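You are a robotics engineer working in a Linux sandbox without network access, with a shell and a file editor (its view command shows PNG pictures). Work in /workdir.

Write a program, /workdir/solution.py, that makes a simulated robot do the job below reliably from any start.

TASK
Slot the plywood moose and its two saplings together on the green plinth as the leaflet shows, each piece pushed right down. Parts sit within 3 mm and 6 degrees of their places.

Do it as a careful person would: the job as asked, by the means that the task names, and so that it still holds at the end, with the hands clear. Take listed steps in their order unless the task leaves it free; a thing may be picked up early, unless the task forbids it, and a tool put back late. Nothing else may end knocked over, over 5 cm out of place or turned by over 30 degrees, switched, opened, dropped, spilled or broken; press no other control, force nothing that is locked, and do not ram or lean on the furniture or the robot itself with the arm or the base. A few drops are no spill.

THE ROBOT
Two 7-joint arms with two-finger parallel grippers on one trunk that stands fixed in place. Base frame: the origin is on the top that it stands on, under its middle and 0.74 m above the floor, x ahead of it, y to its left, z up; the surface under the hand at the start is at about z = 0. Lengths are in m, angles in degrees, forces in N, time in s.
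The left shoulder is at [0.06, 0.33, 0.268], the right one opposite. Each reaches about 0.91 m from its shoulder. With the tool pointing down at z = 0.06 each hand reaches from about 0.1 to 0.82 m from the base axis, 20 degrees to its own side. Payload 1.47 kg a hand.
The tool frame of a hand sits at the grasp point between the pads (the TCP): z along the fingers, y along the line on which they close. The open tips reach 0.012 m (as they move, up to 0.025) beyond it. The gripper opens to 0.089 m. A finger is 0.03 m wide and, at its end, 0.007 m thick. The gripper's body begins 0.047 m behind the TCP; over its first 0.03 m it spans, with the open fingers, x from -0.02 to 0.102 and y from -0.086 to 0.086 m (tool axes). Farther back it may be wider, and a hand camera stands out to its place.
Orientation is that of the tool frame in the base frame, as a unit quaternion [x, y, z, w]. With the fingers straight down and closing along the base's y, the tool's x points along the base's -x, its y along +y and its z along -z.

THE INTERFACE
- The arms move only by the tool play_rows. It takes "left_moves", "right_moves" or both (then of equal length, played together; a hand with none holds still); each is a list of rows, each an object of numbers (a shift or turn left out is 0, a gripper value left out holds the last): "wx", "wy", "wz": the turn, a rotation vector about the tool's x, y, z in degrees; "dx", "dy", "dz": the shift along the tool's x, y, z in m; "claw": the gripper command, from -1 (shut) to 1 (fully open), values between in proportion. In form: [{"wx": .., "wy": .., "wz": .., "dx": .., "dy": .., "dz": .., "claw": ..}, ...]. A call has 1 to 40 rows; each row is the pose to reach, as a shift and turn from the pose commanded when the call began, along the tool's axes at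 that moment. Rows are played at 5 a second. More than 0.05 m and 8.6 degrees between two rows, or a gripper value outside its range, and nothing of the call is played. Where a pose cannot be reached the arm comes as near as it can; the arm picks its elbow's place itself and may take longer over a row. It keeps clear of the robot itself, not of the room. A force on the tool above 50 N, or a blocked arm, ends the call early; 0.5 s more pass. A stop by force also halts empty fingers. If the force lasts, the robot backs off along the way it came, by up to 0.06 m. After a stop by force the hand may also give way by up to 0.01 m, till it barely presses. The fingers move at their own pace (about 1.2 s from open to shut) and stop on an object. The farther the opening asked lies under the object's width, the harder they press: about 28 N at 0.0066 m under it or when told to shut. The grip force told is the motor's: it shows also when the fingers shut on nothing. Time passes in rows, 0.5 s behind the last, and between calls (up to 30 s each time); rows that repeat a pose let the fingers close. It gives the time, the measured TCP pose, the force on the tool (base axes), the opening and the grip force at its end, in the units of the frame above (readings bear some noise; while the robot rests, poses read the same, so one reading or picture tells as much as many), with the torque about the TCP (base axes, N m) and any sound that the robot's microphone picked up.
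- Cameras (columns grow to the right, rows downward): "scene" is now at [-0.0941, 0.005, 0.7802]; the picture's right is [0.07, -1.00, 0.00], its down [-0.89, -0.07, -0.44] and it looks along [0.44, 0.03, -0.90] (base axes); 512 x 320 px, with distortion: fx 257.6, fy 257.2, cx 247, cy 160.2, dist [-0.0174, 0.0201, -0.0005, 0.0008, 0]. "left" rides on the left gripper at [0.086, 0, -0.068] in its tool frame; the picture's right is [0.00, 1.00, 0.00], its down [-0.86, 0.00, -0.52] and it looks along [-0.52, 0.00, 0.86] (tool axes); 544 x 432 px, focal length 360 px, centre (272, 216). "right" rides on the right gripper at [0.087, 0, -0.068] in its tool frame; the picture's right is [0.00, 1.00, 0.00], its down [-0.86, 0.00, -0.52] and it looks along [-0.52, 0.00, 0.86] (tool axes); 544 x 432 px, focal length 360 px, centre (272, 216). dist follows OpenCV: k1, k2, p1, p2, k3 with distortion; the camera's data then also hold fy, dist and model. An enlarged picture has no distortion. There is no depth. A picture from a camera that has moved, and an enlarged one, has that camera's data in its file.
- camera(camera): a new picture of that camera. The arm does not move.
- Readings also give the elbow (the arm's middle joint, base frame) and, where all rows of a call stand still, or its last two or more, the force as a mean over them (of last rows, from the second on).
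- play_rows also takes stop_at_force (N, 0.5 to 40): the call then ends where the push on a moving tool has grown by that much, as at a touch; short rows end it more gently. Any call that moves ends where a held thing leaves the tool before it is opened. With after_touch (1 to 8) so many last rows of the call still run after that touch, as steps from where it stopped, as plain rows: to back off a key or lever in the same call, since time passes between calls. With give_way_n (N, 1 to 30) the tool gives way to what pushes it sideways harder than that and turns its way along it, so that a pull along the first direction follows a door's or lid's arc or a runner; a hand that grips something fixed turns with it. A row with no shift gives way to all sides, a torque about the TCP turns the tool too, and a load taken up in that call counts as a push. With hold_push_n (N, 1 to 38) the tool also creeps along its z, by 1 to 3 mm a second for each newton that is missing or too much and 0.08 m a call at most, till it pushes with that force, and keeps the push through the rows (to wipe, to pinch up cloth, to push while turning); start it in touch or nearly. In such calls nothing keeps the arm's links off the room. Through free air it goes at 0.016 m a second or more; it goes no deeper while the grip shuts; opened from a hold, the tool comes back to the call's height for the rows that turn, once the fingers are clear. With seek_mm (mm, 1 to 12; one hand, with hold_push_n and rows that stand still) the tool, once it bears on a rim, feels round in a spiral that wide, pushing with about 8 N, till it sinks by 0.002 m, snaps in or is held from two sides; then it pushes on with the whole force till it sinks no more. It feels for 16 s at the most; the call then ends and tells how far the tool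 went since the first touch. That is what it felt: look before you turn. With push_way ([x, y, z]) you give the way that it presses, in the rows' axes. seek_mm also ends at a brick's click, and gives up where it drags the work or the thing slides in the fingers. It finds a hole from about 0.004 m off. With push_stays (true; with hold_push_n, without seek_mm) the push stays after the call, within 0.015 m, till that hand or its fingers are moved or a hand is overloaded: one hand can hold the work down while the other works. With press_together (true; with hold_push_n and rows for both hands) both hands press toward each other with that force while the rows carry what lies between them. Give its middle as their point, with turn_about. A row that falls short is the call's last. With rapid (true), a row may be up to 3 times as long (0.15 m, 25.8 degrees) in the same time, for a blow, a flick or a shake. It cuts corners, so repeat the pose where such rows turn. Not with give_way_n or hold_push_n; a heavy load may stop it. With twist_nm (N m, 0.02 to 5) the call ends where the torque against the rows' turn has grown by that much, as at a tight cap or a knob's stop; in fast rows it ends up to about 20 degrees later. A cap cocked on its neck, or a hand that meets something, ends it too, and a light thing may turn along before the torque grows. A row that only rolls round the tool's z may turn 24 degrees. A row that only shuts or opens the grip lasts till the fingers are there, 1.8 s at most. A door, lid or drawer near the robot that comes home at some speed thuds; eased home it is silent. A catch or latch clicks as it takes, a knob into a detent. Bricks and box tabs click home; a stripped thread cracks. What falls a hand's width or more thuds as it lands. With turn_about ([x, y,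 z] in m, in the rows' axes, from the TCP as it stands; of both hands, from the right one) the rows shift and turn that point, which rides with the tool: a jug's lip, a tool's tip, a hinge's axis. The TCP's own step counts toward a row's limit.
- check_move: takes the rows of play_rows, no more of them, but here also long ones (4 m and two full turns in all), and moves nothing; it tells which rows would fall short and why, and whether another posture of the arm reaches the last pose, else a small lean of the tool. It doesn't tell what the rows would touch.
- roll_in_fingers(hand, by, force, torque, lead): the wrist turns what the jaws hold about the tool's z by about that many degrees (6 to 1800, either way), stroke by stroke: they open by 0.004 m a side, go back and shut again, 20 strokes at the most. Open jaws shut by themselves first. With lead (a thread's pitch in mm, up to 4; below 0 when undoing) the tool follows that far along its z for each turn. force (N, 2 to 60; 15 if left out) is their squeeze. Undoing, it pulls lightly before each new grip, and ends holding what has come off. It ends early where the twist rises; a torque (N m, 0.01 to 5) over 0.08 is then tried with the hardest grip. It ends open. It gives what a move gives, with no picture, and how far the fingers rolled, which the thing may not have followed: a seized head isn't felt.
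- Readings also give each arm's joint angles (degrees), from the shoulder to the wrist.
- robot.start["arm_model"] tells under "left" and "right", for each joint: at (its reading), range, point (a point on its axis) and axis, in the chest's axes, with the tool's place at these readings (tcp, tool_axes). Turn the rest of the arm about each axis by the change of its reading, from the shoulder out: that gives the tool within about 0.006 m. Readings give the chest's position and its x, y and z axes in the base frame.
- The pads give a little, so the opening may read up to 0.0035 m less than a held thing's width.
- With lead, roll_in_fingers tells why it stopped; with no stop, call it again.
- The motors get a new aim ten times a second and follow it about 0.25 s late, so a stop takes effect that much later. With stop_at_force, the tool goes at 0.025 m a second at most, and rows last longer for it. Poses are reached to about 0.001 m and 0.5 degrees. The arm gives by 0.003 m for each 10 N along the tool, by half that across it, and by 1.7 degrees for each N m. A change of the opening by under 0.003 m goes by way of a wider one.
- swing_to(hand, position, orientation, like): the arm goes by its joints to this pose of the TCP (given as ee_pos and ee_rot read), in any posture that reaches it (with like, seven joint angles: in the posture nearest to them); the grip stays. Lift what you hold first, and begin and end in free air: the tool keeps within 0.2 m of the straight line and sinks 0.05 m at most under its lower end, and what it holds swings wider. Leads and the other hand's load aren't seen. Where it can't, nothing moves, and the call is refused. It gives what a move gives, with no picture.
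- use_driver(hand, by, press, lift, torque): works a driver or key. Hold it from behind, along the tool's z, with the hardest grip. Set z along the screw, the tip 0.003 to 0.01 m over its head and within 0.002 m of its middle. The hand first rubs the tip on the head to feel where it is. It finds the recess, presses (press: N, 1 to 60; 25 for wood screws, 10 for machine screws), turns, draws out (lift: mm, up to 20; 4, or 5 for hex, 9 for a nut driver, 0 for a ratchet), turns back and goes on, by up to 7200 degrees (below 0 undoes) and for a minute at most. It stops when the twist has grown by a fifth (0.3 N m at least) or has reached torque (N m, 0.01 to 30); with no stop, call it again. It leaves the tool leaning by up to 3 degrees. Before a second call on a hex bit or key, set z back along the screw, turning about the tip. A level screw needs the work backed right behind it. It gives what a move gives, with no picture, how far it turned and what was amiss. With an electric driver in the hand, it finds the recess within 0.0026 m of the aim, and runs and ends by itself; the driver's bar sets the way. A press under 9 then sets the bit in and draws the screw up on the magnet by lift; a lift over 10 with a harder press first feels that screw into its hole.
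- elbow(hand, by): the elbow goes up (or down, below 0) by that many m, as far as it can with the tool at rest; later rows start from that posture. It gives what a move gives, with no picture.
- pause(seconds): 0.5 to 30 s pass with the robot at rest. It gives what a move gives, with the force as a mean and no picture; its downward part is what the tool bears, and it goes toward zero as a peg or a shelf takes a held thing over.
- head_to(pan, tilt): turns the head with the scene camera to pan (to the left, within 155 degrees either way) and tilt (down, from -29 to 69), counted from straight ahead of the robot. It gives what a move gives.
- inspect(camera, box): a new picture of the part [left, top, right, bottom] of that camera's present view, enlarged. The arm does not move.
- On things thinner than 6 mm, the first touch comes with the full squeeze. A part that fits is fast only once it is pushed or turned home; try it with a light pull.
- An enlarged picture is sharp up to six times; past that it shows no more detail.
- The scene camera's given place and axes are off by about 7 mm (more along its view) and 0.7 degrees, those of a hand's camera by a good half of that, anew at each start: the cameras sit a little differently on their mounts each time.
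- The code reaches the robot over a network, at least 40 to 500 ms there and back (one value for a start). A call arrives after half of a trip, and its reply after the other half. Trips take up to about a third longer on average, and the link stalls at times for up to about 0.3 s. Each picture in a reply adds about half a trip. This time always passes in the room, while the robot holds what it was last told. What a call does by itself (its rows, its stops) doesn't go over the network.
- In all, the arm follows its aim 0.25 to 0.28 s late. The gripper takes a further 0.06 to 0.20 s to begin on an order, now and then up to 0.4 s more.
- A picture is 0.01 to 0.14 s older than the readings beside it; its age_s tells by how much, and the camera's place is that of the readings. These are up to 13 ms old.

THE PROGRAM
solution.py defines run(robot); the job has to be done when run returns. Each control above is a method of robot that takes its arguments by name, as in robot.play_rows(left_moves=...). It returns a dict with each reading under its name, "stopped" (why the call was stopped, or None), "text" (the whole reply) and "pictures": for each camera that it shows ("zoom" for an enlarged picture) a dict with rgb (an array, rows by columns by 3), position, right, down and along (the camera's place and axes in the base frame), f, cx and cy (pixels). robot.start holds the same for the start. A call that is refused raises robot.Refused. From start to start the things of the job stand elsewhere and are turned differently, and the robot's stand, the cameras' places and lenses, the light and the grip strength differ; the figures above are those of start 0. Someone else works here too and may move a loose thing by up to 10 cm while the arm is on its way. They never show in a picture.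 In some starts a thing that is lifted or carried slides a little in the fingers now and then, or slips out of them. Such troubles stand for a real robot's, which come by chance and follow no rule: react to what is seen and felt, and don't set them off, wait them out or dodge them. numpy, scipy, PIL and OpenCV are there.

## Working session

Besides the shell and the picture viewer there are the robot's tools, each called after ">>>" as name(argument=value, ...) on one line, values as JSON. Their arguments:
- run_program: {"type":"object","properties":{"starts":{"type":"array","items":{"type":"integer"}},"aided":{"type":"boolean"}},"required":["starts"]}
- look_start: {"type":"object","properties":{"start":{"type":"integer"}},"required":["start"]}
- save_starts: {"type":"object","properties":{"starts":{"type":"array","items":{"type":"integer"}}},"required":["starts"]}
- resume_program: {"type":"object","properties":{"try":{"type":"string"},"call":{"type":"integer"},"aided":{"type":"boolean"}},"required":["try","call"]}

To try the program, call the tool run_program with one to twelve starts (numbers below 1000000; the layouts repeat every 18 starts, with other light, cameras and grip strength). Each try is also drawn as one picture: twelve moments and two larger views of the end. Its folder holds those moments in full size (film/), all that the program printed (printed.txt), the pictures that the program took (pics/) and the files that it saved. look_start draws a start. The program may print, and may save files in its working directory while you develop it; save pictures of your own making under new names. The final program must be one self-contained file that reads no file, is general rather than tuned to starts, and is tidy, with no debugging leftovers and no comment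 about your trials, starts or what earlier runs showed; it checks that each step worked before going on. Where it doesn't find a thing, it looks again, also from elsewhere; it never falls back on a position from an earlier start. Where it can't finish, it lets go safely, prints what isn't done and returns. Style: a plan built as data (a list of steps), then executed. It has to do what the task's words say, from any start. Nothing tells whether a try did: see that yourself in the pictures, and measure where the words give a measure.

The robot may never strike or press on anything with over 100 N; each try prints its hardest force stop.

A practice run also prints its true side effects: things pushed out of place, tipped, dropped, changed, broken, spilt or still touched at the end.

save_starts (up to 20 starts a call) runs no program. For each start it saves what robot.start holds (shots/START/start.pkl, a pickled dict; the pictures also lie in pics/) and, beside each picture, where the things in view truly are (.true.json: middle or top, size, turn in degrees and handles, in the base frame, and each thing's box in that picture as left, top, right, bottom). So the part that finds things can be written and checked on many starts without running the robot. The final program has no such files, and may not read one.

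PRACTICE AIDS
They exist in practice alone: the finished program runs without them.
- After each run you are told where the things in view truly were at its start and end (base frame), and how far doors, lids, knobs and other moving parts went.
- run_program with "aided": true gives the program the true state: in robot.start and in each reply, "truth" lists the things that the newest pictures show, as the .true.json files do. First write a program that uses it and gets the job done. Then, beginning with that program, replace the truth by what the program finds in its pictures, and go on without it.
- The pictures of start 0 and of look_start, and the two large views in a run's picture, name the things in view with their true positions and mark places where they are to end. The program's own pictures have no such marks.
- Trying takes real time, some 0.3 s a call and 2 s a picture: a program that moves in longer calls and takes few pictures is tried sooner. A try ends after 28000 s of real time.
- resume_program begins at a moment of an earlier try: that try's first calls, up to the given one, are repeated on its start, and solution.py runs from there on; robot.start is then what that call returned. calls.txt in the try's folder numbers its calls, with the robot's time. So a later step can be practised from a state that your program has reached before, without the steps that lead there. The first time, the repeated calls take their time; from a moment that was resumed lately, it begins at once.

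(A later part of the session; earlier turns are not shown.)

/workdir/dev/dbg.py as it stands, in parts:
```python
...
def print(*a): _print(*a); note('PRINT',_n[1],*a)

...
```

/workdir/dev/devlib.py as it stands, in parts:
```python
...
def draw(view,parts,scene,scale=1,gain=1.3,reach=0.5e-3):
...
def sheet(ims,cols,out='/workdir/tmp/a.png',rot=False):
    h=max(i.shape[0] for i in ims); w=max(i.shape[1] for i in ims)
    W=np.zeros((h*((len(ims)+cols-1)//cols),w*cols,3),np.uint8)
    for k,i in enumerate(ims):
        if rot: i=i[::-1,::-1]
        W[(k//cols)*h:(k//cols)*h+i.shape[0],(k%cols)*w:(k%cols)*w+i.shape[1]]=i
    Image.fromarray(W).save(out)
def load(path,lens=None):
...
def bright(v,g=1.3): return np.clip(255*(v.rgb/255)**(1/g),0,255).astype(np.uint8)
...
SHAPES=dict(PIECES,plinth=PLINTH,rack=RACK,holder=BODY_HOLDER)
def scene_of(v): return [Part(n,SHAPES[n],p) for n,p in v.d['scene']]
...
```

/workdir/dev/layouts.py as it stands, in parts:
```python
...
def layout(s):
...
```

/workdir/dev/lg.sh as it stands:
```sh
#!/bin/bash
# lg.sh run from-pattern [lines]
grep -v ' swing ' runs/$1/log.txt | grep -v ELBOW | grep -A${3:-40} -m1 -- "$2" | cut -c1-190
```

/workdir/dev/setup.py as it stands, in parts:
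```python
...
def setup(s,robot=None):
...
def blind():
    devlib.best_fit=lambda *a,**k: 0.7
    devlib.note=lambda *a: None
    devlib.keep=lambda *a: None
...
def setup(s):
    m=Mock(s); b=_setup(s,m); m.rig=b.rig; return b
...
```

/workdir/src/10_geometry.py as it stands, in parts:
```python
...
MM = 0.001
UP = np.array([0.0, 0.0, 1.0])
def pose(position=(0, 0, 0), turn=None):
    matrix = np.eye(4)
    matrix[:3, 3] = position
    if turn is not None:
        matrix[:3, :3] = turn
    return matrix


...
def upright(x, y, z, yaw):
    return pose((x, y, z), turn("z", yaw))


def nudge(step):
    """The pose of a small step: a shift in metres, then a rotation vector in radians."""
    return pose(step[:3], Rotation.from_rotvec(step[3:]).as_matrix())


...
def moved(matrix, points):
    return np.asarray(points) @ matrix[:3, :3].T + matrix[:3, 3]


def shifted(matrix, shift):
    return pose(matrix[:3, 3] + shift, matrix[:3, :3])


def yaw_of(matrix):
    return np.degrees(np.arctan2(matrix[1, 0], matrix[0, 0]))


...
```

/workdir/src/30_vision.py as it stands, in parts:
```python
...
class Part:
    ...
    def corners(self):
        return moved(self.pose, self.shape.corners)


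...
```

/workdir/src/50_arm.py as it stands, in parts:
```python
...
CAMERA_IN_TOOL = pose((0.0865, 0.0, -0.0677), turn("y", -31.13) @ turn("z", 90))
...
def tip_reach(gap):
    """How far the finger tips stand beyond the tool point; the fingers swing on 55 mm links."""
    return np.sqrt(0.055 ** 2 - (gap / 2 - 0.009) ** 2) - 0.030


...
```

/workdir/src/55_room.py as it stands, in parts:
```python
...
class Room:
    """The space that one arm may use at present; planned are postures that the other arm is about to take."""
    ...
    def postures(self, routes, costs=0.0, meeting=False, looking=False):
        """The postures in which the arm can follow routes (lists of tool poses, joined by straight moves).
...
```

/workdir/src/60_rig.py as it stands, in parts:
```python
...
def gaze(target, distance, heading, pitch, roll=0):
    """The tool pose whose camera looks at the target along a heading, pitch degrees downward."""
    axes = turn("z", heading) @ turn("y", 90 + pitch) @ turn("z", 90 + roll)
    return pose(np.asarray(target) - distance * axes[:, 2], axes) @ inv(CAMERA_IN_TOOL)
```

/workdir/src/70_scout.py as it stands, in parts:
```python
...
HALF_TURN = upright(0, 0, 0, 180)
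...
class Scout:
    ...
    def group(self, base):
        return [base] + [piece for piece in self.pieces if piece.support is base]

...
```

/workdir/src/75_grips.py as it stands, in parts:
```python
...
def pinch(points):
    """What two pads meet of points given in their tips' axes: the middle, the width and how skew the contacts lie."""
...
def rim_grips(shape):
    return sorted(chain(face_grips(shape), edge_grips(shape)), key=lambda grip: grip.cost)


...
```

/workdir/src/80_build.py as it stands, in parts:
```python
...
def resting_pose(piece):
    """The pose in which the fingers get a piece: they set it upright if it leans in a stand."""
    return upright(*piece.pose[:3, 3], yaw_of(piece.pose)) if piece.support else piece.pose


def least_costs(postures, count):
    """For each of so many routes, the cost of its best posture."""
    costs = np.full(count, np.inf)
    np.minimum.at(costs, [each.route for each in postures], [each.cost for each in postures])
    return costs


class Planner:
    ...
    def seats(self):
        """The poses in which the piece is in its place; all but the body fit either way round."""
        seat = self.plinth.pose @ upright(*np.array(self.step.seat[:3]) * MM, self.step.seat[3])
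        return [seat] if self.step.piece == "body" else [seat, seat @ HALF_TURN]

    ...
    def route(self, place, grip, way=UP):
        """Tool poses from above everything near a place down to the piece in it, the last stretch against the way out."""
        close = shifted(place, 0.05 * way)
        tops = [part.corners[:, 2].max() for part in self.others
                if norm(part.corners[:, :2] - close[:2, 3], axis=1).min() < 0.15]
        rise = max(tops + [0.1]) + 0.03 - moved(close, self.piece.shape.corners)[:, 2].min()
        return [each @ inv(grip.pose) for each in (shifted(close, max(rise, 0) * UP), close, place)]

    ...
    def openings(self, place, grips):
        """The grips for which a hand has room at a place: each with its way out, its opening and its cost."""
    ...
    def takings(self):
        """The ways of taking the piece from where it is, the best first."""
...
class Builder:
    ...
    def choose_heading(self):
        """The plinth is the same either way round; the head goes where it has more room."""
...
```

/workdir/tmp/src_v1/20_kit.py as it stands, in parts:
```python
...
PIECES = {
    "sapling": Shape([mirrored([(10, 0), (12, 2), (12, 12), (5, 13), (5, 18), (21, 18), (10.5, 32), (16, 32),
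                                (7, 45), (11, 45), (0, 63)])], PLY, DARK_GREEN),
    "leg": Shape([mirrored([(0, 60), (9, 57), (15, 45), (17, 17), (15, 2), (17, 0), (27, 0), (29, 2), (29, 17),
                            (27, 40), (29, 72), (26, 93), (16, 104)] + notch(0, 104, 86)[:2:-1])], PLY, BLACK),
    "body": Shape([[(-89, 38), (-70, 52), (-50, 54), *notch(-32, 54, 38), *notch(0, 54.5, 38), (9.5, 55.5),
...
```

```bash
cd /workdir; dev/lg.sh 018_start9 'FETCH sapling \[123' 14; dev/lg.sh 018_start6 'FETCH belly rib \[468' 14; sed -n 128,136p runs/018_start9/calls.txt | cut -c1-300; sed -n 474,480p runs/018_start6/calls.txt | cut -c1-300; cat > tmp/t1.py <<'E'
import sys; sys.path.insert(0,'/workdir/dev')
from devlib import *
ims=[]
import os
for r,ns,name in (('018_start9',(39,40,41),'sapling'),('018_start6',(145,146,147),'belly rib')):
  for n in ns:
    f=f'runs/{r}/v{n:03d}.pkl'
    if not os.path.exists(f): ims.append(np.zeros((432,544,3),np.uint8)); continue
    v=load(f); sc=scene_of(v); ps=[p for p in sc if p.name==name and abs(p.pose[2,2])<0.3]
    ims.append(draw(v,ps,sc) if ps else bright(v))
sheet(ims,3)
E
python3 tmp/t1.py
```

```text
FETCH sapling [123] t=215
  [127] fit sapling 1 v [39] 0.89 [ 0.5  0.8  0.5 -0.3  0.1  0.8]
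  [129] fit sapling 1 v [40] 0.72 [ 0.5 -0.6 -0.4 -0.3  0.   0.5]
  grasp right w51 c4.4 top=False tips=[ 8.445  1.8   18.56 ] z=[ 0.  1. -0.] toolz [-0.    0.02 -1.  ] open 65
PRINT 132 sapling: the fingers missed the sapling
FETCH sapling [134] t=242
PRINT 134 sapling: no hand can take the sapling
FETCH sapling [134] t=242
PRINT 134 sapling: no hand can take the sapling
FETCH sapling [134] t=242
PRINT 134 sapling: no hand can take the sapling
FETCH sapling [134] t=242
PRINT 134 sapling: no hand can take the sapling
FETCH sapling [134] t=242
PRINT 134 sapling: no hand can take the sapling
FETCH belly rib [468] t=890
  [472] fit belly rib 1 v [145] 0.97 [-0.1  0.7  0.2 -0.4 -0.3  0. ]
  [474] fit belly rib 1 v [146] 0.86 [ 0.3 -0.2  0.4  0.   0.1 -0.2]
  grasp left w59 c2.7 top=False tips=[-12.31   -1.8    13.127] z=[ 0. -1.  0.] toolz [ 0.  0. -1.] open 73
PRINT 477 belly rib: the fingers missed the belly rib
FETCH belly rib [479] t=924
  [482] fit belly rib 1 v [147] 0.00 (0.02)
PRINT 482 belly rib: the belly rib is not where it was
FIND belly rib 482
  [495] fit belly rib 1 v [148, 149, 150, 151] 0.70 [-18.4  -9.3   3.5   7.5 124.2 123.1]
  [519] fit belly rib 1 v [152, 153, 154] 0.74 [-0.5 -0.7  0.6 -0.5  0.2  0.3]
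  found [0.107 0.005 0.003] normal [ 0.004 -0.     1.   ] [('belly rib', None), ('belly rib', None)]
FETCH belly rib [519] t=1090
PRINT 519 belly rib: no hand can take the belly rib
FETCH belly rib [519] t=1090
128 230.5 s play_rows
129 230.6 s inspect
130 234.3 s play_rows
131 236.0 s play_rows
132 238.0 s play_rows
133 240.0 s play_rows
134 241.8 s play_rows
135 246.1 s swing_to
136 248.3 s swing_to
474 917.2 s play_rows
475 919.6 s play_rows
476 921.7 s play_rows
477 924.1 s play_rows
478 927.8 s play_rows
479 928.8 s swing_to
480 928.9 s inspect
```

View /workdir/tmp/a.png

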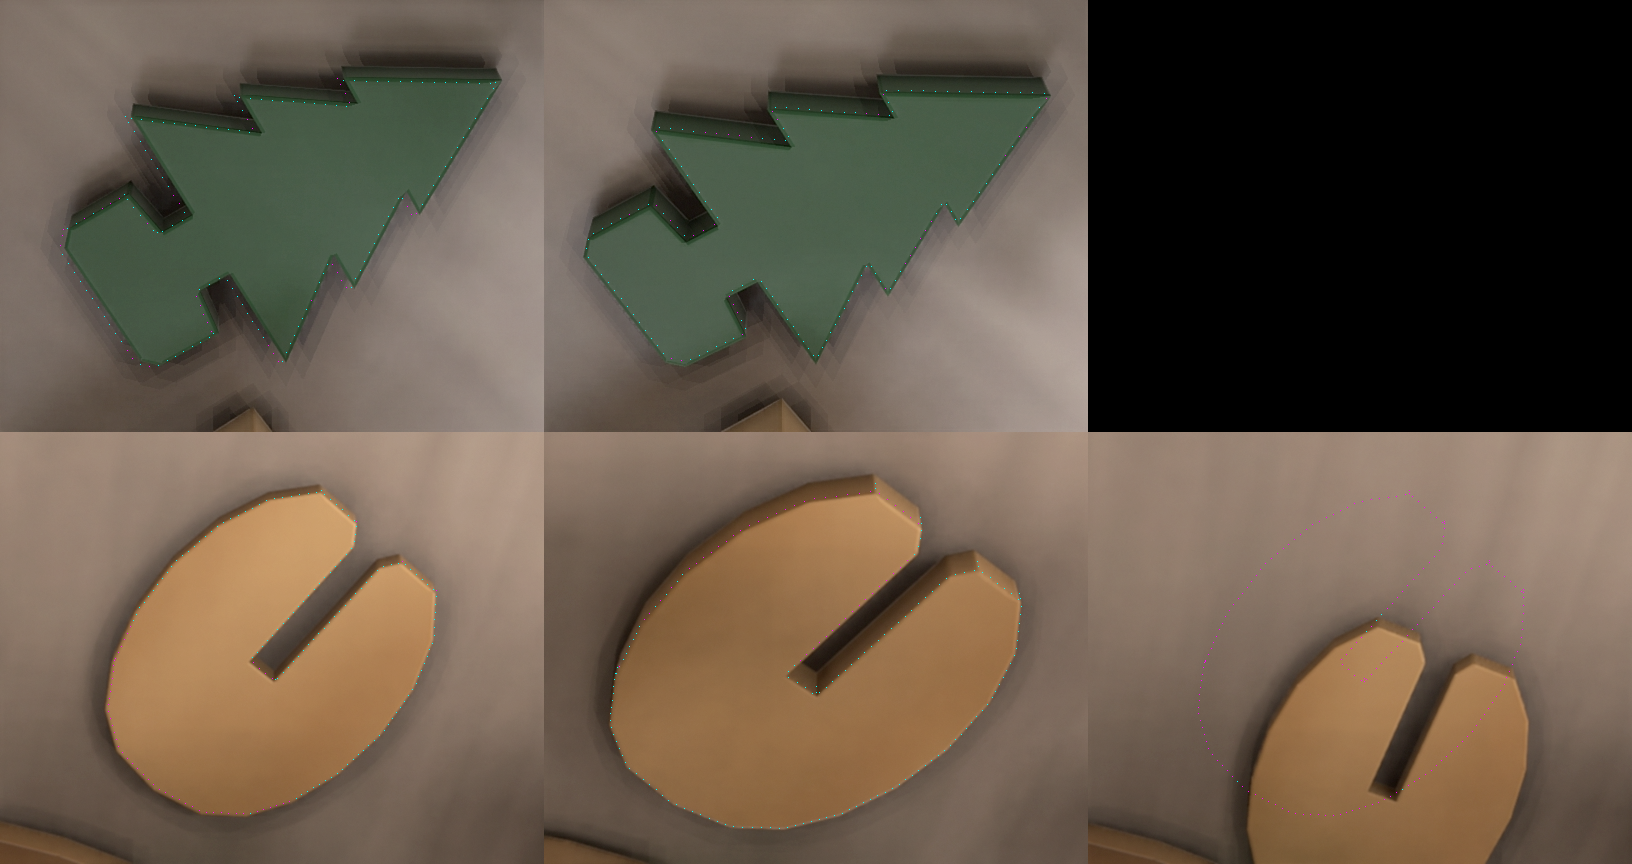

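```bash
cd /workdir; grep -l 'slipped\|left the tool' runs/*/printed.txt runs/*/log.txt 2>/dev/null | sort -u; for r in runs/017_start1 runs/017_start2 runs/017_start4 runs/018_start7 runs/018_start9 runs/013_start*  runs/016_start*; do [ -f $r/log.txt ] && grep -B4 -m3 'slipped out' $r/log.txt | cut -c1-170 | sed "s|^|$r |"; done | head -90; python3 -c "import mujoco" 
```

```text
runs/011_start14/log.txt
runs/011_start14/printed.txt
runs/013_start1/log.txt
runs/017_start1/log.txt
runs/017_start1/printed.txt
runs/017_start4/log.txt
runs/017_start4/printed.txt
runs/018_start6/log.txt
runs/018_start6/printed.txt
runs/018_start7/log.txt
runs/018_start7/printed.txt
runs/018_start8/log.txt
runs/018_start8/printed.txt
runs/018_start9/log.txt
runs/018_start9/printed.txt
runs/017_start1   [54] fit sapling 1 v [18] 0.86 [-0.   0.2  0.   0.2  0.  -0.1]
runs/017_start1   grasp right w6 c0.0 top=True tips=[ 0.  0. 39.] z=[-0. -0. -1.] toolz [ 0.  0. -1.] open 20
runs/017_start1   gap 5.8999999999999995 [-0.6 -0.3 -0.1  0.   0.  -0.1] [0.1 0.1 0.5]
runs/017_start1 PLACE sapling [58] t=98
runs/017_start1   [59] RAISED swing_to the sapling slipped out of the fingers
runs/017_start1 PRINT 59 sapling: the sapling slipped out of the fingers
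runs/017_start1 --
runs/017_start1   [277] fit rack 3 v [92] 0.72 [-0.1 -0.3 -0.2  0.  -0.   0. ]
runs/017_start1   [277] fit belly rib 1 v [92] 0.90 [ 0.1 -0.1  0.  -0.   0.1 -0.1]
runs/017_start1   grasp left w6 c1.2 top=True tips=[-0.  0. 57.] z=[ 0.21 -0.   -0.98] toolz [-0.2  -0.07 -0.98] open 20
runs/017_start1   gap 5.8999999999999995 [-0.5  0.5 -0.6 -0.   0.  -0.1] [-0.4  0.  -0.4]
runs/017_start1   [280] RAISED play_rows the belly rib slipped out of the fingers
runs/017_start4   grasp right w6 c0.0 top=True tips=[ 0.  0. 42.] z=[-0. -0. -1.] toolz [ 0.  0. -1.] open 20
runs/017_start4   gap 5.8999999999999995 [-0.5 -0.2 -0.1  0.   0.  -0.3] [ 0.  -0.1 -0.2]
runs/017_start4 PLACE muzzle [329] t=557
runs/017_start4   [330] t=559/770 swing left [0.28 0.33 0.42] [-44. -51.  20. 121.  16. 108.  43.] off 1.0 
runs/017_start4   [331] RAISED swing_to the muzzle slipped out of the fingers
runs/017_start4 PRINT 331 muzzle: the muzzle slipped out of the fingers
runs/018_start7   grasp left w6 c2.4 top=True tips=[ 0.  0. 39.] z=[-0.41 -0.   -0.91] toolz [ 0.38  0.14 -0.91] open 21
runs/018_start7   gap 6.2 [ 0.  -0.  -1.1 -0.   0.1 -0.3] [-0.3  0.5  0.1]
runs/018_start7 TESTDROP sapling lift [0.354 0.08  0.132]
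runs/018_start7   [93] SOUND heard: thud
runs/018_start7   [94] RAISED play_rows the sapling slipped out of the fingers
runs/018_start7 PRINT 94 sapling: the sapling slipped out of the fingers
runs/018_start9   gap 5.8999999999999995 [ 0.1  0.5 -0.6  0.   0.   0. ] [-0.8  1.3  0.4]
runs/018_start9 TESTDROP sapling mid [ 0.383 -0.295  0.13 ]
runs/018_start9   [96] ELBOW right [  5. -26.   1. 148.   0.  58.  19.] [ 11. -40.  10. 148.   6.  72.  30.]
runs/018_start9   [97] SOUND heard: thud
runs/018_start9   [98] RAISED play_rows the sapling slipped out of the fingers
runs/018_start9 PRINT 98 sapling: the sapling slipped out of the fingers
runs/013_start1   [246] fit rack 2 v [80] 0.85 [ 0.5  0.5 -0.1 -0.   0.  -0.1]
runs/013_start1   [246] fit shoulder rib 1 v [80] 0.86 [-0.3  0.2  0.   0.1 -0.  -0.1]
runs/013_start1   [248] fit rack 2 v [81] 0.75 [-0.7 -0.3  0.2  0.   0.   0. ]
runs/013_start1   [248] fit shoulder rib 1 v [81] 0.90 [ 0.1 -0.  -0.1 -0.1 -0.   0.1]
runs/013_start1   [252] REFUSED play_rows the shoulder rib slipped out of the fingers
runs/013_start1 DROPPED the shoulder rib slipped out of the fingers [0.219 0.348 0.131] 415.5
```

```bash
cd /workdir; python3 -c "import mujoco; print(mujoco.__version__)" 2>&1 | tail -1; nproc; free -g | head -2; cat dev/mock.py; cat dev/dry.py; cat dev/layouts.py | head -30
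```

```text
3.10.0
2
               total        used        free      shared  buff/cache   available
Mem:               3           0           3           0           0           3
import pickle, numpy as np
from scipy.spatial.transform import Rotation
class Mock:
    """Kinematics-only stand-in for the robot."""
    class Refused(Exception): pass
    def __init__(s,n):
        s.start=pickle.load(open(f'/workdir/shots/{n}/start.pkl','rb')); s.state=dict(s.start); s.rig=None; s.calls=0; s.swings=0; s.log=[]; s.width=0.006
    def _set(s,hand,tool,like):
        arm=s.rig.arms[hand]; a,f=arm.solve(tool[None],np.array([like],float))
        if not f[0] or (a[0]<arm.limits[:,0]).any() or (a[0]>arm.limits[:,1]).any(): s.log.append(('UNREACHED',hand,a[0].round(),tool[:3,3].round(3)))
        s.state=dict(s.state); s.state[hand+'_joint angles']=a[0]; s.state[hand+'_ee_pos']=tool[:3,3]; s.state[hand+'_ee_rot']=Rotation.from_matrix(tool[:3,:3]).as_quat()
    def _reply(s,**k): s.calls+=1; return dict(s.state,stopped=None,text='',**k)
    def swing_to(s,hand,position,orientation,like):
        T=np.eye(4); T[:3,3]=position; T[:3,:3]=Rotation.from_quat(orientation).as_matrix(); s._set(hand,T,like); s.swings+=1; return s._reply()
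    def play_rows(s,left_moves=None,right_moves=None,**o):
        for hand,rows in (('left',left_moves),('right',right_moves)):
            if rows:
                arm=s.rig.arms[hand]; T0=arm.aim
                for r in rows[3::4]+rows[-1:]:
                    D=np.eye(4); D[:3,3]=[r[k] for k in('dx','dy','dz')]; D[:3,:3]=Rotation.from_rotvec([r[k] for k in('wx','wy','wz')],degrees=True).as_matrix()
                    s._set(hand,T0@D,s.state[hand+'_joint angles'])
                if 'claw' in r: s.state[hand+'_finger_gap']=s.width if r['claw']==-1 else (r['claw']+1)/2*.089
        return s._reply()
    def pause(s,**k): return s._reply()
    def camera(s,camera,**k):
        r=s._reply(); r['pictures']={camera:s.start['pictures'][camera]}; return r
    inspect=camera
import sys; sys.path.insert(0,'dev')
from setup import *
blind()
for s in map(int,sys.argv[1:]) if sys.argv[1:] else range(18):
    t=time.time(); b=setup(s); b.choose_heading(); out=[]
    for job in b.jobs:
        n=b.rig.robot.swings; p=job.piece
        try:
            b.fetch(job); o=b.rig.holder().name[0]
            while p.support is not b.plinth: b.advance(job); o+='>'*(p.support is None)
            out.append(f'{o}{b.rig.robot.swings-n}')
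        except Trouble as e:
            import traceback; out.append('['+','.join(f.name for f in traceback.extract_tb(e.__traceback__)[1:4])+' '+str(e)[4:9]+']')
            for a in b.rig.arms.values(): a.held=None
            b.rig.back_off()
            p.pose=job.seats[0]; p.support=b.plinth
            if p not in b.scene: b.scene.append(p)
    print(s,' '.join(out),f'{time.time()-t:.0f}s',b.rig.robot.log[:2],'blindwatch',BL,flush=True); BL.clear()
import json,numpy as np
def layout(s):
    th={}
    for c in ['scene','left','right']:
        for t in json.load(open(f'/workdir/shots/{s}/pics/000_{c}.true.json'))['things']:
            th[(t['name'],tuple(t['centre']))]=t
    th=list(th.values())
    L={}
    for t in th:
        if t['name']=='oval plinth': L['plinth']=(*t['centre'][:2],t['yaw'])
        if t['name']=='moose body': L['body']=(*t['centre'][:2],t['yaw'])
        if t['name']=='shoulder rib': L['rackL']=(*t['centre'][:2],t['yaw'])
        if t['name']=='leaflet': L['leaflet']=(*t['centre'][:2],t['yaw'])
        if t['name']=='moose scarf':
            a=np.radians(t['yaw']); L['rackR']=(t['centre'][0]+.038*np.cos(a),t['centre'][1]+.038*np.sin(a),t['yaw'])
    return L,th
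```

```bash
cd /workdir; cat > dev/dropsim.py <<'E'
"""Own small physics model (from my measured outlines): where does a piece land when it slips on the way?"""
import sys; sys.path.insert(0,'/workdir/dev')
from setup import *
import mujoco
def ears(loop):
    P=[np.array(p) for p in loop]; out=[]
    cr=lambda a,b,c:(b[0]-a[0])*(c[1]-a[1])-(b[1]-a[1])*(c[0]-a[0])
    if sum(cr(P[0],P[i],P[i+1]) for i in range(1,len(P)-1))<0: P=P[::-1]
    while len(P)>3:
        best=None
        for i in range(len(P)):
            a,b,c=P[i-1],P[i],P[(i+1)%len(P)]
            if cr(a,b,c)<-1e-12: continue
            if any(cr(a,b,p)>1e-12 and cr(b,c,p)>1e-12 and cr(c,a,p)>-1e-12 for p in P if not(p is a or p is b or p is c)): continue
            q=norm(a-c)
            if best is None or q<best[0]: best=q,i
        i=best[1]; t=[P[i-1],P[i],P[(i+1)%len(P)]]
        if cr(*t)>1e-7: out.append(t)
        P.pop(i)
    return out+([P] if cr(*P)>1e-7 else [])
def meshes(name,sh):
    polys=[sh.loops[0]] if name=='plinth' else ears(sh.loops[0]); laid=inv(sh.unlaid)
    return [moved(laid,[(x,y,z) for x,z in t for y in(-sh.half,sh.half)]) for t in polys]
M={n:meshes(n,s) for n,s in SHAPES.items()}
ASSET=''.join(f'<mesh name="{n}{k}" vertex="{" ".join("%.5f"%v for v in m.ravel())}"/>' for n,ms in M.items() for k,m in enumerate(ms))
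def body(name,T,free):
    q=Rotation.from_matrix(T[:3,:3]).as_quat()[[3,0,1,2]]
    return f'<body pos="{" ".join(map(str,T[:3,3]))}" quat="{" ".join(map(str,q))}">'+('<freejoint/>' if free else '')+''.join(f'<geom type="mesh" mesh="{name}{k}"/>' for k in range(len(M[name])))+'</body>'
def land(b,piece,T,vel,leaf):
    L=upright(leaf[0],leaf[1],0,leaf[2])
    xml=f'''<mujoco><option timestep="0.001" cone="elliptic"/><default><geom friction="0.6 0.005 0.0005" condim="4" density="600" solref="0.005 1"/></default><asset>{ASSET}</asset><worldbody>
    <geom type="plane" size="2 2 .1"/><geom type="box" pos="0.75 0 0.2" size="0.05 1 0.2"/><geom type="cylinder" pos="0.02 0 0.03" size="0.04 0.03"/>
    <geom type="cylinder" pos="0.06 0.33 0.1" size="0.05 0.1"/><geom type="cylinder" pos="0.06 -0.33 0.1" size="0.05 0.1"/>
    <geom type="box" pos="{leaf[0]} {leaf[1]} 0.12" size="0.003 0.2 0.135" euler="0 25 0"/>
    {body(piece.name,T,True)}{"".join(body(p.name,p.pose,False) for p in b.scene if p is not piece)}</worldbody></mujoco>'''
    m=mujoco.MjModel.from_xml_string(xml); d=mujoco.MjData(m); d.qvel[:]=vel
    for k in range(40):
        mujoco.mj_step(m,d,100)
        if k>3 and np.abs(d.qvel).max()<0.02: break
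    return pose(d.qpos[:3],Rotation.from_quat(d.qpos[[4,5,6,3]]).as_matrix())
def stage(s,k,flip):
    b=setup(s); b.plinth.pose=b.plinth.pose@(HALF_TURN if flip else np.eye(4))
    for j in b.jobs[:k]: j.piece.pose,j.piece.support=j.seats[0],b.plinth
    return b
if __name__=='__main__':
    from layouts import layout
    blind(); dice=np.random.default_rng(1); cases=[]
    for s in range(18):
        b=setup(s); p0=b.plinth.pose; b.choose_heading(); flip=not np.allclose(p0,b.plinth.pose); leaf=layout(s)[0]['leaflet']
        for k in range(11):
            b=stage(s,k,flip); job=b.jobs[k]; p=job.piece; seat=job.nearest_seat
            kind=dice.choice(['lift','way','seat'],p=[.25,.6,.15]); T=resting_pose(p); vel=np.zeros(6); vel[3:]=dice.normal(size=3)*1.5
            top=max(0.13,max(q.corners[:,2].max() for q in b.scout.group(b.plinth))+0.03)
            if kind=='lift': T=shifted(T,dice.uniform(.04,.12)*UP)
            else:
                u=1 if kind=='seat' else dice.random(); way=(seat[:3,3]-T[:3,3])*(1,1,0)
                T=upright(*(T[:2,3]+u*way[:2]+dice.normal(size=2)*(0.003 if kind=='seat' else 0.02)),0.13+(top-.13)*min(1,1.5*u),yaw_of(seat) if kind=='seat' else dice.uniform(0,360))
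                if kind=='way': vel[:3]=way*np.sin(np.pi*u)*dice.uniform(.5,1.2)
            T=T@nudge(np.r_[0,0,0,dice.normal(size=3)*.04])
            E=land(b,p,T,vel,leaf); cases.append((s,k,flip,kind,E))
        print(s,[c[4][:3,3].round(2).tolist() for c in cases[-3:]],flush=True)
    pickle.dump(cases,open('/workdir/tmp/landings.pkl','wb'))
E
time python3 dev/dropsim.py
```

```text
0 [[0.25, -0.11, 0.0], [0.19, -0.11, 0.0], [0.23, -0.18, 0.02]]
1 [[0.3, -0.06, 0.02], [0.28, -0.12, 0.0], [0.42, -0.26, 0.04]]
2 [[0.35, -0.02, 0.03], [0.44, -0.16, 0.0], [0.35, 0.14, 0.01]]
3 [[0.11, -0.01, 0.0], [0.24, -0.19, 0.0], [0.15, -0.1, 0.14]]
4 [[0.08, -0.04, 0.0], [0.16, 0.04, 0.13], [0.26, -0.32, 0.0]]
5 [[0.13, -0.11, 0.0], [0.28, -0.34, 0.03], [0.31, -0.33, 0.03]]
6 [[0.34, 0.02, 0.0], [0.33, -0.28, 0.02], [0.2, -0.23, 0.01]]
7 [[0.4, 0.19, 0.01], [0.33, 0.04, 0.03], [0.3, 0.01, 0.0]]
8 [[0.3, -0.14, 0.0], [0.28, -0.19, 0.03], [0.23, -0.26, 0.0]]
9 [[0.37, -0.33, 0.01], [0.26, -0.29, 0.13], [0.13, -0.33, 0.0]]
10 [[0.23, -0.2, 0.0], [0.3, -0.35, 0.01], [0.3, -0.38, 0.03]]
11 [[0.37, -0.0, 0.02], [0.13, 0.05, 0.0], [0.28, 0.02, 0.0]]
12 [[0.29, -0.18, 0.01], [0.35, -0.05, 0.12], [0.22, -0.17, 0.03]]
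13 [[0.24, -0.25, 0.0], [0.31, -0.38, 0.01], [0.23, -0.16, 0.0]]
14 [[0.1, -0.28, 0.0], [0.42, -0.26, 0.03], [0.39, -0.28, 0.03]]
15 [[0.28, -0.23, 0.02], [0.31, -0.37, 0.03], [0.32, -0.43, 0.04]]
16 [[0.39, 0.06, 0.0], [0.37, -0.15, 0.0], [0.34, -0.13, 0.01]]
17 [[0.31, -0.08, 0.02], [0.32, -0.1, 0.0], [0.33, -0.1, 0.0]]
real	0m51.916s
user	0m51.267s
sys	0m0.628s
```

```bash
cd /workdir; cat > dev/evland.py <<'E'
import sys; sys.path.insert(0,'/workdir/dev')
from dropsim import *
blind()
def gd(g): return f'w{g.width*1000:.0f} c{g.cost:.1f} top={int(g.on_top)}'
cases=pickle.load(open('/workdir/tmp/landings.pkl','rb')); half=int(sys.argv[1]); only=list(map(int,sys.argv[2:]))
for n,(s,k,flip,kind,E) in enumerate(cases):
    if (only and n not in only) or n%2!=half: continue
    b=stage(s,k,flip); job=b.jobs[k]; p=job.piece; p.pose,p.support=E,None; t=time.time()
    mid=moved(E,p.shape.middle); opts=job.takings()
    no=len(list(islice(job.openings(E,job.tops+rim_grips(p.shape)),120)))
    print(n,s,p.name,kind,mid.round(2),f'tilt{np.degrees(np.arccos(abs(E[2,1]))):.0f}','open',no,'opts',len(opts),(f'{opts[0].cost:.1f} {opts[0].arm.name} '+gd(opts[0].grip)) if opts else 'NONE',f'{time.time()-t:.1f}s',flush=True)
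E
export OMP_NUM_THREADS=1 OPENBLAS_NUM_THREADS=1; (timeout 570 python3 dev/evland.py 0 > tmp/e0.txt &  timeout 570 python3 dev/evland.py 1 > tmp/e1.txt; wait); cat tmp/e0.txt tmp/e1.txt | wc -l;  cat tmp/e0.txt tmp/e1.txt | sort -n | awk '/NONE/ || $(NF-5)>24'
```

```text
198
9 0 muzzle way [ 0.16 -0.1   0.  ] tilt0 open 0 opts 0 NONE 5.9s
10 0 antlers way [ 0.26 -0.14  0.02] tilt16 open 70 opts 80 29.0 right w52 c2.3 top=0 5.5s
18 1 shoulder rib way [0.03 0.06 0.03] tilt51 open 120 opts 2 30.8 right w73 c1.9 top=0 3.0s
19 1 scarf way [ 0.27 -0.06  0.02] tilt54 open 0 opts 0 NONE 4.3s
20 1 muzzle way [ 0.29 -0.09  0.  ] tilt0 open 9 opts 18 29.7 right w53 c3.8 top=0 6.0s
21 1 antlers way [ 0.45 -0.29  0.02] tilt23 open 120 opts 0 NONE 2.8s
28 2 belly rib way [0.15 0.3  0.  ] tilt0 open 120 opts 0 NONE 2.2s
31 2 muzzle way [ 0.45 -0.13  0.  ] tilt0 open 120 opts 0 NONE 1.8s
38 3 belly rib way [0.14 0.28 0.02] tilt24 open 120 opts 0 NONE 2.5s
41 3 scarf way [ 0.11 -0.04  0.  ] tilt0 open 23 opts 0 NONE 3.6s
45 4 sapling way [ 0.36 -0.29  0.02] tilt38 open 94 opts 0 NONE 2.8s
52 4 scarf seat [ 0.1  -0.01  0.  ] tilt0 open 21 opts 0 NONE 3.5s
55 5 sapling way [ 0.37 -0.08  0.  ] tilt0 open 5 opts 10 28.6 left w40 c2.2 top=0 2.2s
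69 6 leg way [0.16 0.24 0.02] tilt32 open 1 opts 0 NONE 1.3s
71 6 belly rib way [0.44 0.21 0.  ] tilt0 open 120 opts 14 29.8 right w71 c2.2 top=0 1.5s
82 7 belly rib way [0.13 0.39 0.  ] tilt0 open 120 opts 0 NONE 3.0s
83 7 belly rib way [0.17 0.35 0.02] tilt30 open 120 opts 0 NONE 5.8s
84 7 shoulder rib way [0.03 0.21 0.  ] tilt0 open 120 opts 22 31.0 right w68 c2.9 top=0 2.6s
94 8 belly rib way [0.35 0.11 0.02] tilt26 open 22 opts 39 28.2 left w67 c2.5 top=0 6.2s
95 8 shoulder rib way [ 0.04 -0.08  0.  ] tilt0 open 120 opts 1 32.1 left w80 c2.8 top=0 1.3s
96 8 scarf way [ 0.29 -0.11  0.02] tilt32 open 0 opts 0 NONE 6.0s
97 8 muzzle way [ 0.26 -0.18  0.02] tilt44 open 0 opts 0 NONE 2.1s
100 9 sapling way [ 0.18 -0.15  0.  ] tilt0 open 52 opts 61 29.3 left w64 c2.5 top=0 4.4s
101 9 leg lift [0.29 0.15 0.08] tilt53 open 120 opts 80 26.9 left w6 c1.6 top=0 2.8s
109 9 antlers seat [ 0.15 -0.29  0.  ] tilt0 open 120 opts 0 NONE 1.7s
114 10 body seat [0.27 0.01 0.12] tilt12 open 120 opts 80 27.2 left w69 c1.4 top=0 2.7s
121 11 sapling way [ 0.11 -0.04  0.  ] tilt0 open 36 opts 0 NONE 1.7s
132 12 sapling way [0.37 0.13 0.  ] tilt0 open 23 opts 44 28.4 left w63 c2.4 top=0 2.7s
137 12 belly rib way [0.3  0.13 0.02] tilt34 open 93 opts 80 27.8 left w71 c2.1 top=0 6.4s
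145 13 leg way [0.21 0.35 0.02] tilt16 open 120 opts 12 33.0 right w58 c2.0 top=0 1.9s
156 14 leg way [0.26 0.07 0.02] tilt0 open 120 opts 80 28.5 right w58 c2.5 top=0 5.7s
157 14 leg way [0.21 0.07 0.02] tilt23 open 120 opts 80 28.8 left w58 c2.2 top=0 5.1s
159 14 belly rib way [0.31 0.01 0.05] tilt79 open 0 opts 0 NONE 3.7s
162 14 scarf seat [ 0.11 -0.25  0.  ] tilt0 open 120 opts 0 NONE 1.2s
167 15 leg lift [0.18 0.26 0.  ] tilt0 open 120 opts 2 35.2 right w46 c4.4 top=0 2.3s
169 15 body lift [ 0.42 -0.03  0.02] tilt23 open 120 opts 0 NONE 2.9s
174 15 muzzle way [ 0.34 -0.37  0.03] tilt0 open 36 opts 58 28.2 right w52 c2.1 top=0 7.3s
178 16 leg way [ 0.28 -0.04  0.02] tilt0 open 102 opts 80 28.1 left w58 c2.4 top=0 8.8s
180 16 body way [0.3  0.08 0.03] tilt32 open 11 opts 7 32.1 right w60 c5.9 top=0 2.1s
185 16 muzzle way [ 0.34 -0.15  0.  ] tilt0 open 72 opts 80 28.6 right w53 c2.1 top=0 4.5s
186 16 antlers way [ 0.37 -0.11  0.04] tilt60 open 20 opts 6 28.5 right w47 c2.4 top=0 1.6s
187 17 sapling way [ 0.29 -0.06  0.02] tilt46 open 97 opts 80 27.1 right w6 c1.4 top=0 3.2s
195 17 scarf way [ 0.32 -0.05  0.02] tilt37 open 0 opts 0 NONE 3.2s
```

```bash
cd /workdir; cat > tmp/t3.py <<'E'
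import sys; sys.path.insert(0,'/workdir/dev')
from dropsim import *
blind()
def gd(g): return f'w{g.width*1000:.0f} c{g.cost:.1f} top={int(g.on_top)} z={g.pose[2,:3].round(2)}'
cases=pickle.load(open('/workdir/tmp/landings.pkl','rb'))
for n in (21,28,31,38,41,45,52,69,82,83,109,121,162,169):
    s,k,flip,kind,E=cases[n]
    b=stage(s,k,flip); job=b.jobs[k]; p=job.piece; p.pose,p.support=E,None
    ops=list(job.openings(E,job.tops+rim_grips(p.shape))); routes=[job.route(E,o.grip,o.way) for o in ops]
    out=[]
    for a in b.rig.arms.values():
        c=least_costs(Room(b.rig,a).postures(routes,[o.cost for o in ops]),len(routes)); j=c.argmin()
        out.append(f'{a.name} n={np.isfinite(c).sum()} '+(f'#{j} {c[j]:.1f} '+gd(ops[j].grip) if c[j]<np.inf else ''))
    print(n,s,p.name,moved(E,p.shape.middle).round(2),'front %.2f'%b.rig.front,len(ops),out,flush=True)
E
python3 tmp/t3.py; python3 - <<'E'
import sys; sys.path.insert(0,'/workdir/dev')
from layouts import *
for s in range(18):
    L,th=layout(s); t=[t for t in th if t['name']=='leaflet']
    print(s,[(np.round(x['centre'],3).tolist(),x.get('size'),x['yaw']) for x in t],np.round(L['body'],2),np.round(L['rackL'],2),np.round(L['rackR'],2),np.round(L['plinth'],2))
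E
```

```text
21 1 antlers [ 0.45 -0.29  0.02] front 0.46 238 ['left n=0 ', 'right n=0 ']
28 2 belly rib [0.15 0.3  0.  ] front 0.42 463 ['left n=0 ', 'right n=5 #315 6.7 w57 c4.6 top=0 z=[0.12 0.94 0.32]']
31 2 muzzle [ 0.45 -0.13  0.  ] front 0.42 432 ['left n=0 ', 'right n=0 ']
38 3 belly rib [0.14 0.28 0.02] front 0.47 221 ['left n=0 ', 'right n=0 ']
41 3 scarf [ 0.11 -0.04  0.  ] front 0.47 23 ['left n=0 ', 'right n=0 ']
45 4 sapling [ 0.36 -0.29  0.02] front 0.40 94 ['left n=0 ', 'right n=0 ']
52 4 scarf [ 0.1  -0.01  0.  ] front 0.40 21 ['left n=0 ', 'right n=0 ']
69 6 leg [0.16 0.24 0.02] front 0.47 1 ['left n=0 ', 'right n=0 ']
82 7 belly rib [0.13 0.39 0.  ] front 0.44 270 ['left n=0 ', 'right n=0 ']
83 7 belly rib [0.17 0.35 0.02] front 0.44 207 ['left n=0 ', 'right n=0 ']
109 9 antlers [ 0.15 -0.29  0.  ] front 0.49 130 ['left n=0 ', 'right n=0 ']
121 11 sapling [ 0.11 -0.04  0.  ] front 0.44 36 ['left n=0 ', 'right n=0 ']
162 14 scarf [ 0.11 -0.25  0.  ] front 0.46 601 ['left n=8 #297 6.9 w47 c4.3 top=0 z=[-0.12  0.94 -0.32]', 'right n=4 #523 10.4 w46 c6.0 top=0 z=[ 0.22  0.77 -0.6 ]']
169 15 body [ 0.42 -0.03  0.02] front 0.41 287 ['left n=0 ', 'right n=0 ']
0 [([0.584, 0.017, 0.133], [0.42, 0.193, 0.265], -92.0)] [ 4.e-01  4.e-02 -7.e+01] [  0.26   0.29 -75.  ] [  0.34  -0.23 -68.  ] [2.0e-01 4.0e-02 7.5e+01]
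1 [([0.61, 0.031, 0.133], [0.42, 0.193, 0.265], -88.0)] [   0.4     0.17 -108.  ] [  0.22   0.35 -71.  ] [  0.39  -0.18 -83.  ] [2.7e-01 6.0e-02 8.8e+01]
2 [([0.584, 0.193, 0.133], [0.42, 0.193, 0.265], -94.0)] [  0.39   0.21 -68.  ] [   0.25    0.47 -109.  ] [   0.33   -0.12 -108.  ] [   0.18    0.18 -171.  ]
3 [([0.576, -0.062, 0.133], [0.42, 0.193, 0.265], -90.0)] [  0.43  -0.1  -78.  ] [   0.21    0.26 -100.  ] [  0.31  -0.29 -99.  ] [ 2.3e-01 -1.0e-02  4.9e+01]
4 [([0.541, -0.193, 0.133], [0.42, 0.193, 0.265], -85.0)] [   0.34   -0.13 -106.  ] [  0.3    0.12 -79.  ] [   0.33   -0.39 -102.  ] [ 0.15 -0.12 85.  ]
5 [([0.585, -0.04, 0.133], [0.42, 0.193, 0.265], -90.0)] [ 4.2e-01 -2.0e-02 -9.2e+01] [   0.22    0.29 -120.  ] [  0.27  -0.32 -65.  ] [ 2.7e-01 -1.0e-02 -6.8e+01]
6 [([0.589, 0.148, 0.133], [0.42, 0.193, 0.265], -91.0)] [ 4.20e-01  7.00e-02 -1.05e+02] [   0.23    0.33 -127.  ] [   0.25   -0.17 -129.  ] [ 2.00e-01  9.00e-02 -1.67e+02]
7 [([0.586, 0.307, 0.133], [0.42, 0.193, 0.265], -91.0)] [   0.39    0.26 -102.  ] [   0.2     0.54 -128.  ] [ 3.8e-01  1.0e-02 -7.0e+01] [  0.24   0.27 -70.  ]
8 [([0.581, 0.029, 0.133], [0.42, 0.193, 0.265], -94.0)] [ 4.2e-01  6.0e-02 -9.0e+01] [  0.33   0.26 -82.  ] [  0.27  -0.29 -94.  ] [ 2.9e-01  1.0e-02 -9.4e+01]
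9 [([0.607, -0.18, 0.133], [0.42, 0.193, 0.265], -91.0)] [ 4.5e-01 -4.0e-02 -9.7e+01] [  0.32   0.11 -69.  ] [   0.36   -0.37 -103.  ] [  0.27  -0.13 -91.  ]
10 [([0.604, 0.05, 0.133], [0.42, 0.193, 0.265], -89.0)] [ 4.4e-01 -1.0e-02 -7.5e+01] [   0.4     0.26 -112.  ] [  0.29  -0.31 -79.  ] [2.20e-01 2.00e-02 1.28e+02]
11 [([0.589, 0.304, 0.133], [0.42, 0.193, 0.265], -84.0)] [   0.4    0.1 -100. ] [  0.26   0.48 -76.  ] [ 1.8e-01 -8.0e-02 -8.7e+01] [  0.25   0.18 -92.  ]
12 [([0.59, 0.007, 0.133], [0.42, 0.193, 0.265], -94.0)] [  0.42   0.09 -89.  ] [  0.3    0.34 -70.  ] [   0.27   -0.21 -129.  ] [  0.25   0.08 -54.  ]
13 [([0.601, -0.072, 0.133], [0.42, 0.193, 0.265], -91.0)] [ 4.4e-01 -9.0e-02 -1.0e+02] [  0.22   0.22 -65.  ] [   0.32   -0.34 -117.  ] [ 2.70e-01 -4.00e-02 -1.17e+02]
14 [([0.582, 0.034, 0.133], [0.42, 0.193, 0.265], -92.0)] [ 4.2e-01  8.0e-02 -9.0e+01] [   0.34    0.34 -124.  ] [   0.4    -0.25 -102.  ] [ 2.8e-01  2.0e-02 -7.4e+01]
15 [([0.528, -0.105, 0.133], [0.42, 0.193, 0.265], -92.0)] [ 3.7e-01 -4.0e-02 -8.7e+01] [   0.28    0.23 -103.  ] [  0.32  -0.33 -89.  ] [ 2.10e-01 -6.00e-02 -1.04e+02]
16 [([0.572, -0.021, 0.133], [0.42, 0.193, 0.265], -91.0)] [ 4.2e-01 -6.0e-02 -9.2e+01] [   0.32    0.2  -115.  ] [   0.36   -0.33 -121.  ] [ 2.3e-01 -2.0e-02 -2.9e+01]
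17 [([0.589, -0.023, 0.133], [0.42, 0.193, 0.265], -94.0)] [ 4.0e-01 -3.0e-02 -8.8e+01] [  0.28   0.24 -78.  ] [  0.38  -0.31 -77.  ] [  0.2   0.  -24. ]
```

```bash
cd /workdir; ls dev; cat dev/resume*.py 2>/dev/null | head -40; cat dev/smoke.py; cat > tmp/t4.py <<'E'
import sys; sys.path.insert(0,'/workdir/dev')
from dropsim import *
def render(parts,hi,target,heading,pitch,dist=0.5,size=(420,320)):
    cam=gaze(target,dist,heading,pitch,180)@CAMERA_IN_TOOL; im=np.full((size[1],size[0],3),200,np.uint8); polys=[]
    for p in parts:
        sh=p.shape; T=inv(cam)@p.pose@inv(sh.unlaid); L=sh.loops[0]; col=np.array((0,120,255) if p is hi else sh.colour or (90,90,90))*1.4
        pts=moved(p.pose,sh.cloud); loc=moved(inv(cam),pts); 
        sh_=0.7+0.5*np.abs(np.sin(pts[:,2]*60))
        polys+= [(l[2],(int(size[0]/2+600*l[0]/l[2]),int(size[1]/2+600*l[1]/l[2])),tuple(np.clip(col*s,0,255).tolist())) for l,s in zip(loc,sh_) if l[2]>0.05]
    for z,c,col in sorted(polys,key=lambda t:-t[0]): cv2.circle(im,c,3,col,-1)
    return im
if __name__=='__main__':
  cases=pickle.load(open('/workdir/tmp/landings.pkl','rb')); ims=[]
  for n in map(int,sys.argv[1:]):
    s,k,flip,kind,E=cases[n]; b=stage(s,k,flip); p=b.jobs[k].piece; p.pose=E; mid=moved(E,p.shape.middle); d=b.plinth.pose[:3,3]-mid
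    im=render(b.scene,p,mid+0.03*UP,np.degrees(np.arctan2(d[1],d[0]))+25,40); cv2.putText(im,f'{n} {p.name}',(5,20),0,.6,(0,0,0),2); ims.append(im)
  sheet(ims,4)
E
python3 tmp/t4.py 9 19 96 97 159 195 69 45
```

```text
dbg.py
devlib.py
drop.py
dropsim.py
dry.py
e1.py
e2.py
e3.py
e4.py
e5.py
evland.py
feas.py
kin0.py
layouts.py
lg.sh
lib0.py
mk.sh
mock.py
mont.py
ortho.py
setup.py
smoke.py
# runs the built solution.py on the mock, with the true layout and blind fits
import sys,os; sys.path.insert(0,'/workdir/dev')
from devlib import truth_groups
from mock import Mock
import numpy as np
os.makedirs('/workdir/tmp/smoke',exist_ok=True); os.chdir('/workdir/tmp/smoke')
G={}; exec(compile(open('/workdir/solution.py').read(),'solution.py','exec'),G)
s=int(sys.argv[1]) if sys.argv[1:] else 0; m=Mock(s)
def find_kit(sc):
    m.rig=sc.rig; T=truth_groups(s); sc.plinth.pose=T['plinth'][0].pose; sc.scene.append(sc.plinth)
    for k in ('rackL','rackR','holder'):
        st=G['Part'](T[k][0].name,G['RACK' if 'rack' in k else 'BODY_HOLDER'],T[k][0].pose); sc.stands.append(st)
        for q in T[k][1:]:
            p=next(p for p in sc.pieces if p.name==q.name and not p.support); p.pose,p.support=q.pose,st
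        sc.scene.extend(sc.group(st)); sc.widen_room(st)
G['Scout'].find_kit=find_kit; G['best_fit']=lambda *a,**k:0.7
g=G['Builder'].grasp
def grasp(self,arm,piece,grip,*a): m.width=grip.width; g(self,arm,piece,grip,*a)
G['Builder'].grasp=grasp
m.state['t']=0
G['run'](m); print(m.calls,'calls',m.log)
```

View /workdir/tmp/a.png

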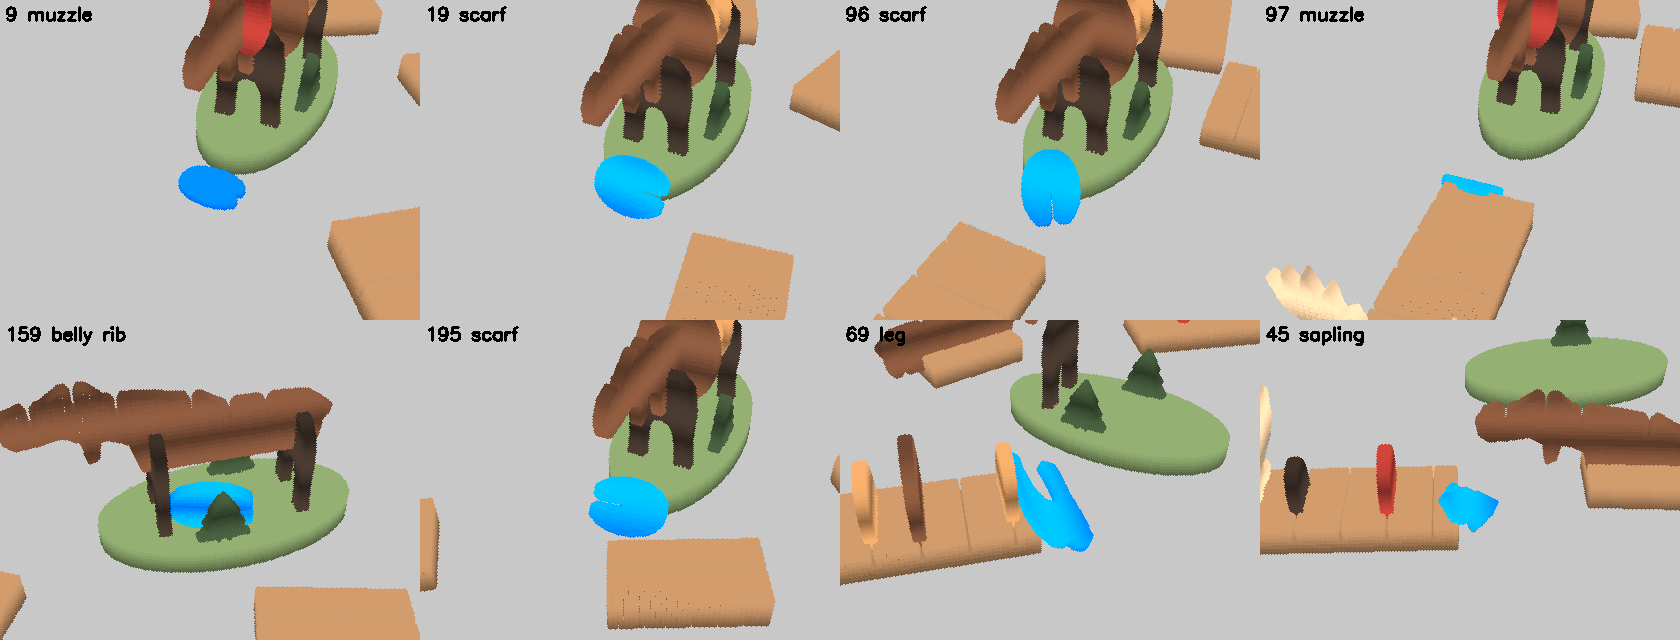

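```bash
cd /workdir; cat > tmp/t5.py <<'E'
import sys; sys.path.insert(0,'/workdir/dev')
from devlib import *
used=[('muzzle',36,(0,-1.8,20.622),1),('muzzle',52,(0.054,12,26),1),('sapling',24,(0,-3.33,11.937),1),('sapling',42,(0,1.8,15.842),1),('leg',58,(0,-1.8,23.453),1),('belly rib',59,(-12.31,-1.8,13.127),0),
('sapling',40,(-0.989,1.8,15.413),1),('sapling',63,(-0.053,1.8,31.5),1),('sapling',42,(0,-12,27.842),1),('sapling',24,(0,12,-8.158),1),('belly rib',55,(0.352,-1.8,34.259),1),('sapling',51,(8.445,1.8,18.56),0)]
for name,w,t,ok in used:
    sh=PIECES[name]
    for g in rim_grips(sh):
        tips=inv(g.pose)@pose((0,0,tip_reach(g.width)))
        if round(g.width*1000)==w and norm(tips[:3,3]*1000-t)<0.05:
            d=[(pinch(moved(inv(tips@pose((e*MM,0,0))),sh.walls))[1]-g.width)*1000 for e in (-6,-4,-2,2,4,6)]
            print(name,w,'ok' if ok else 'FAIL',np.round(d,1),'skew',round(pinch(moved(inv(tips),sh.walls))[2]*1000,1)); break
E
python3 tmp/t5.py
```

```text
muzzle 36 ok [0. 0. 0. 0. 0. 0.] skew 0
muzzle 52 ok [0. 0. 0. 0. 0. 0.] skew 0
sapling 24 ok [0. 0. 0. 0. 0. 0.] skew 0
sapling 42 ok [0. 0. 0. 0. 0. 0.] skew 0.0
leg 58 ok [0. 0. 0. 0. 0. 0.] skew 0
belly rib 59 FAIL [-4.  -2.5 -1.   1.   2.   3. ] skew 0
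sapling 40 ok [ 0.   0.   0.   0.   0.  -3.1] skew 0
sapling 63 ok [0. 0. 0. 0. 0. 0.] skew 0
sapling 42 ok [ 0.  0.  0.  0.  0. -3.] skew 0.0
sapling 24 ok [ 0.  0.  0.  0.  0. -4.] skew 0
belly rib 55 ok [ 0.   0.   0.   0.  -0.  -0.1] skew 0
sapling 51 FAIL [-6.  -5.1 -1.1  1.1  2.2  3.4] skew 5.0
```

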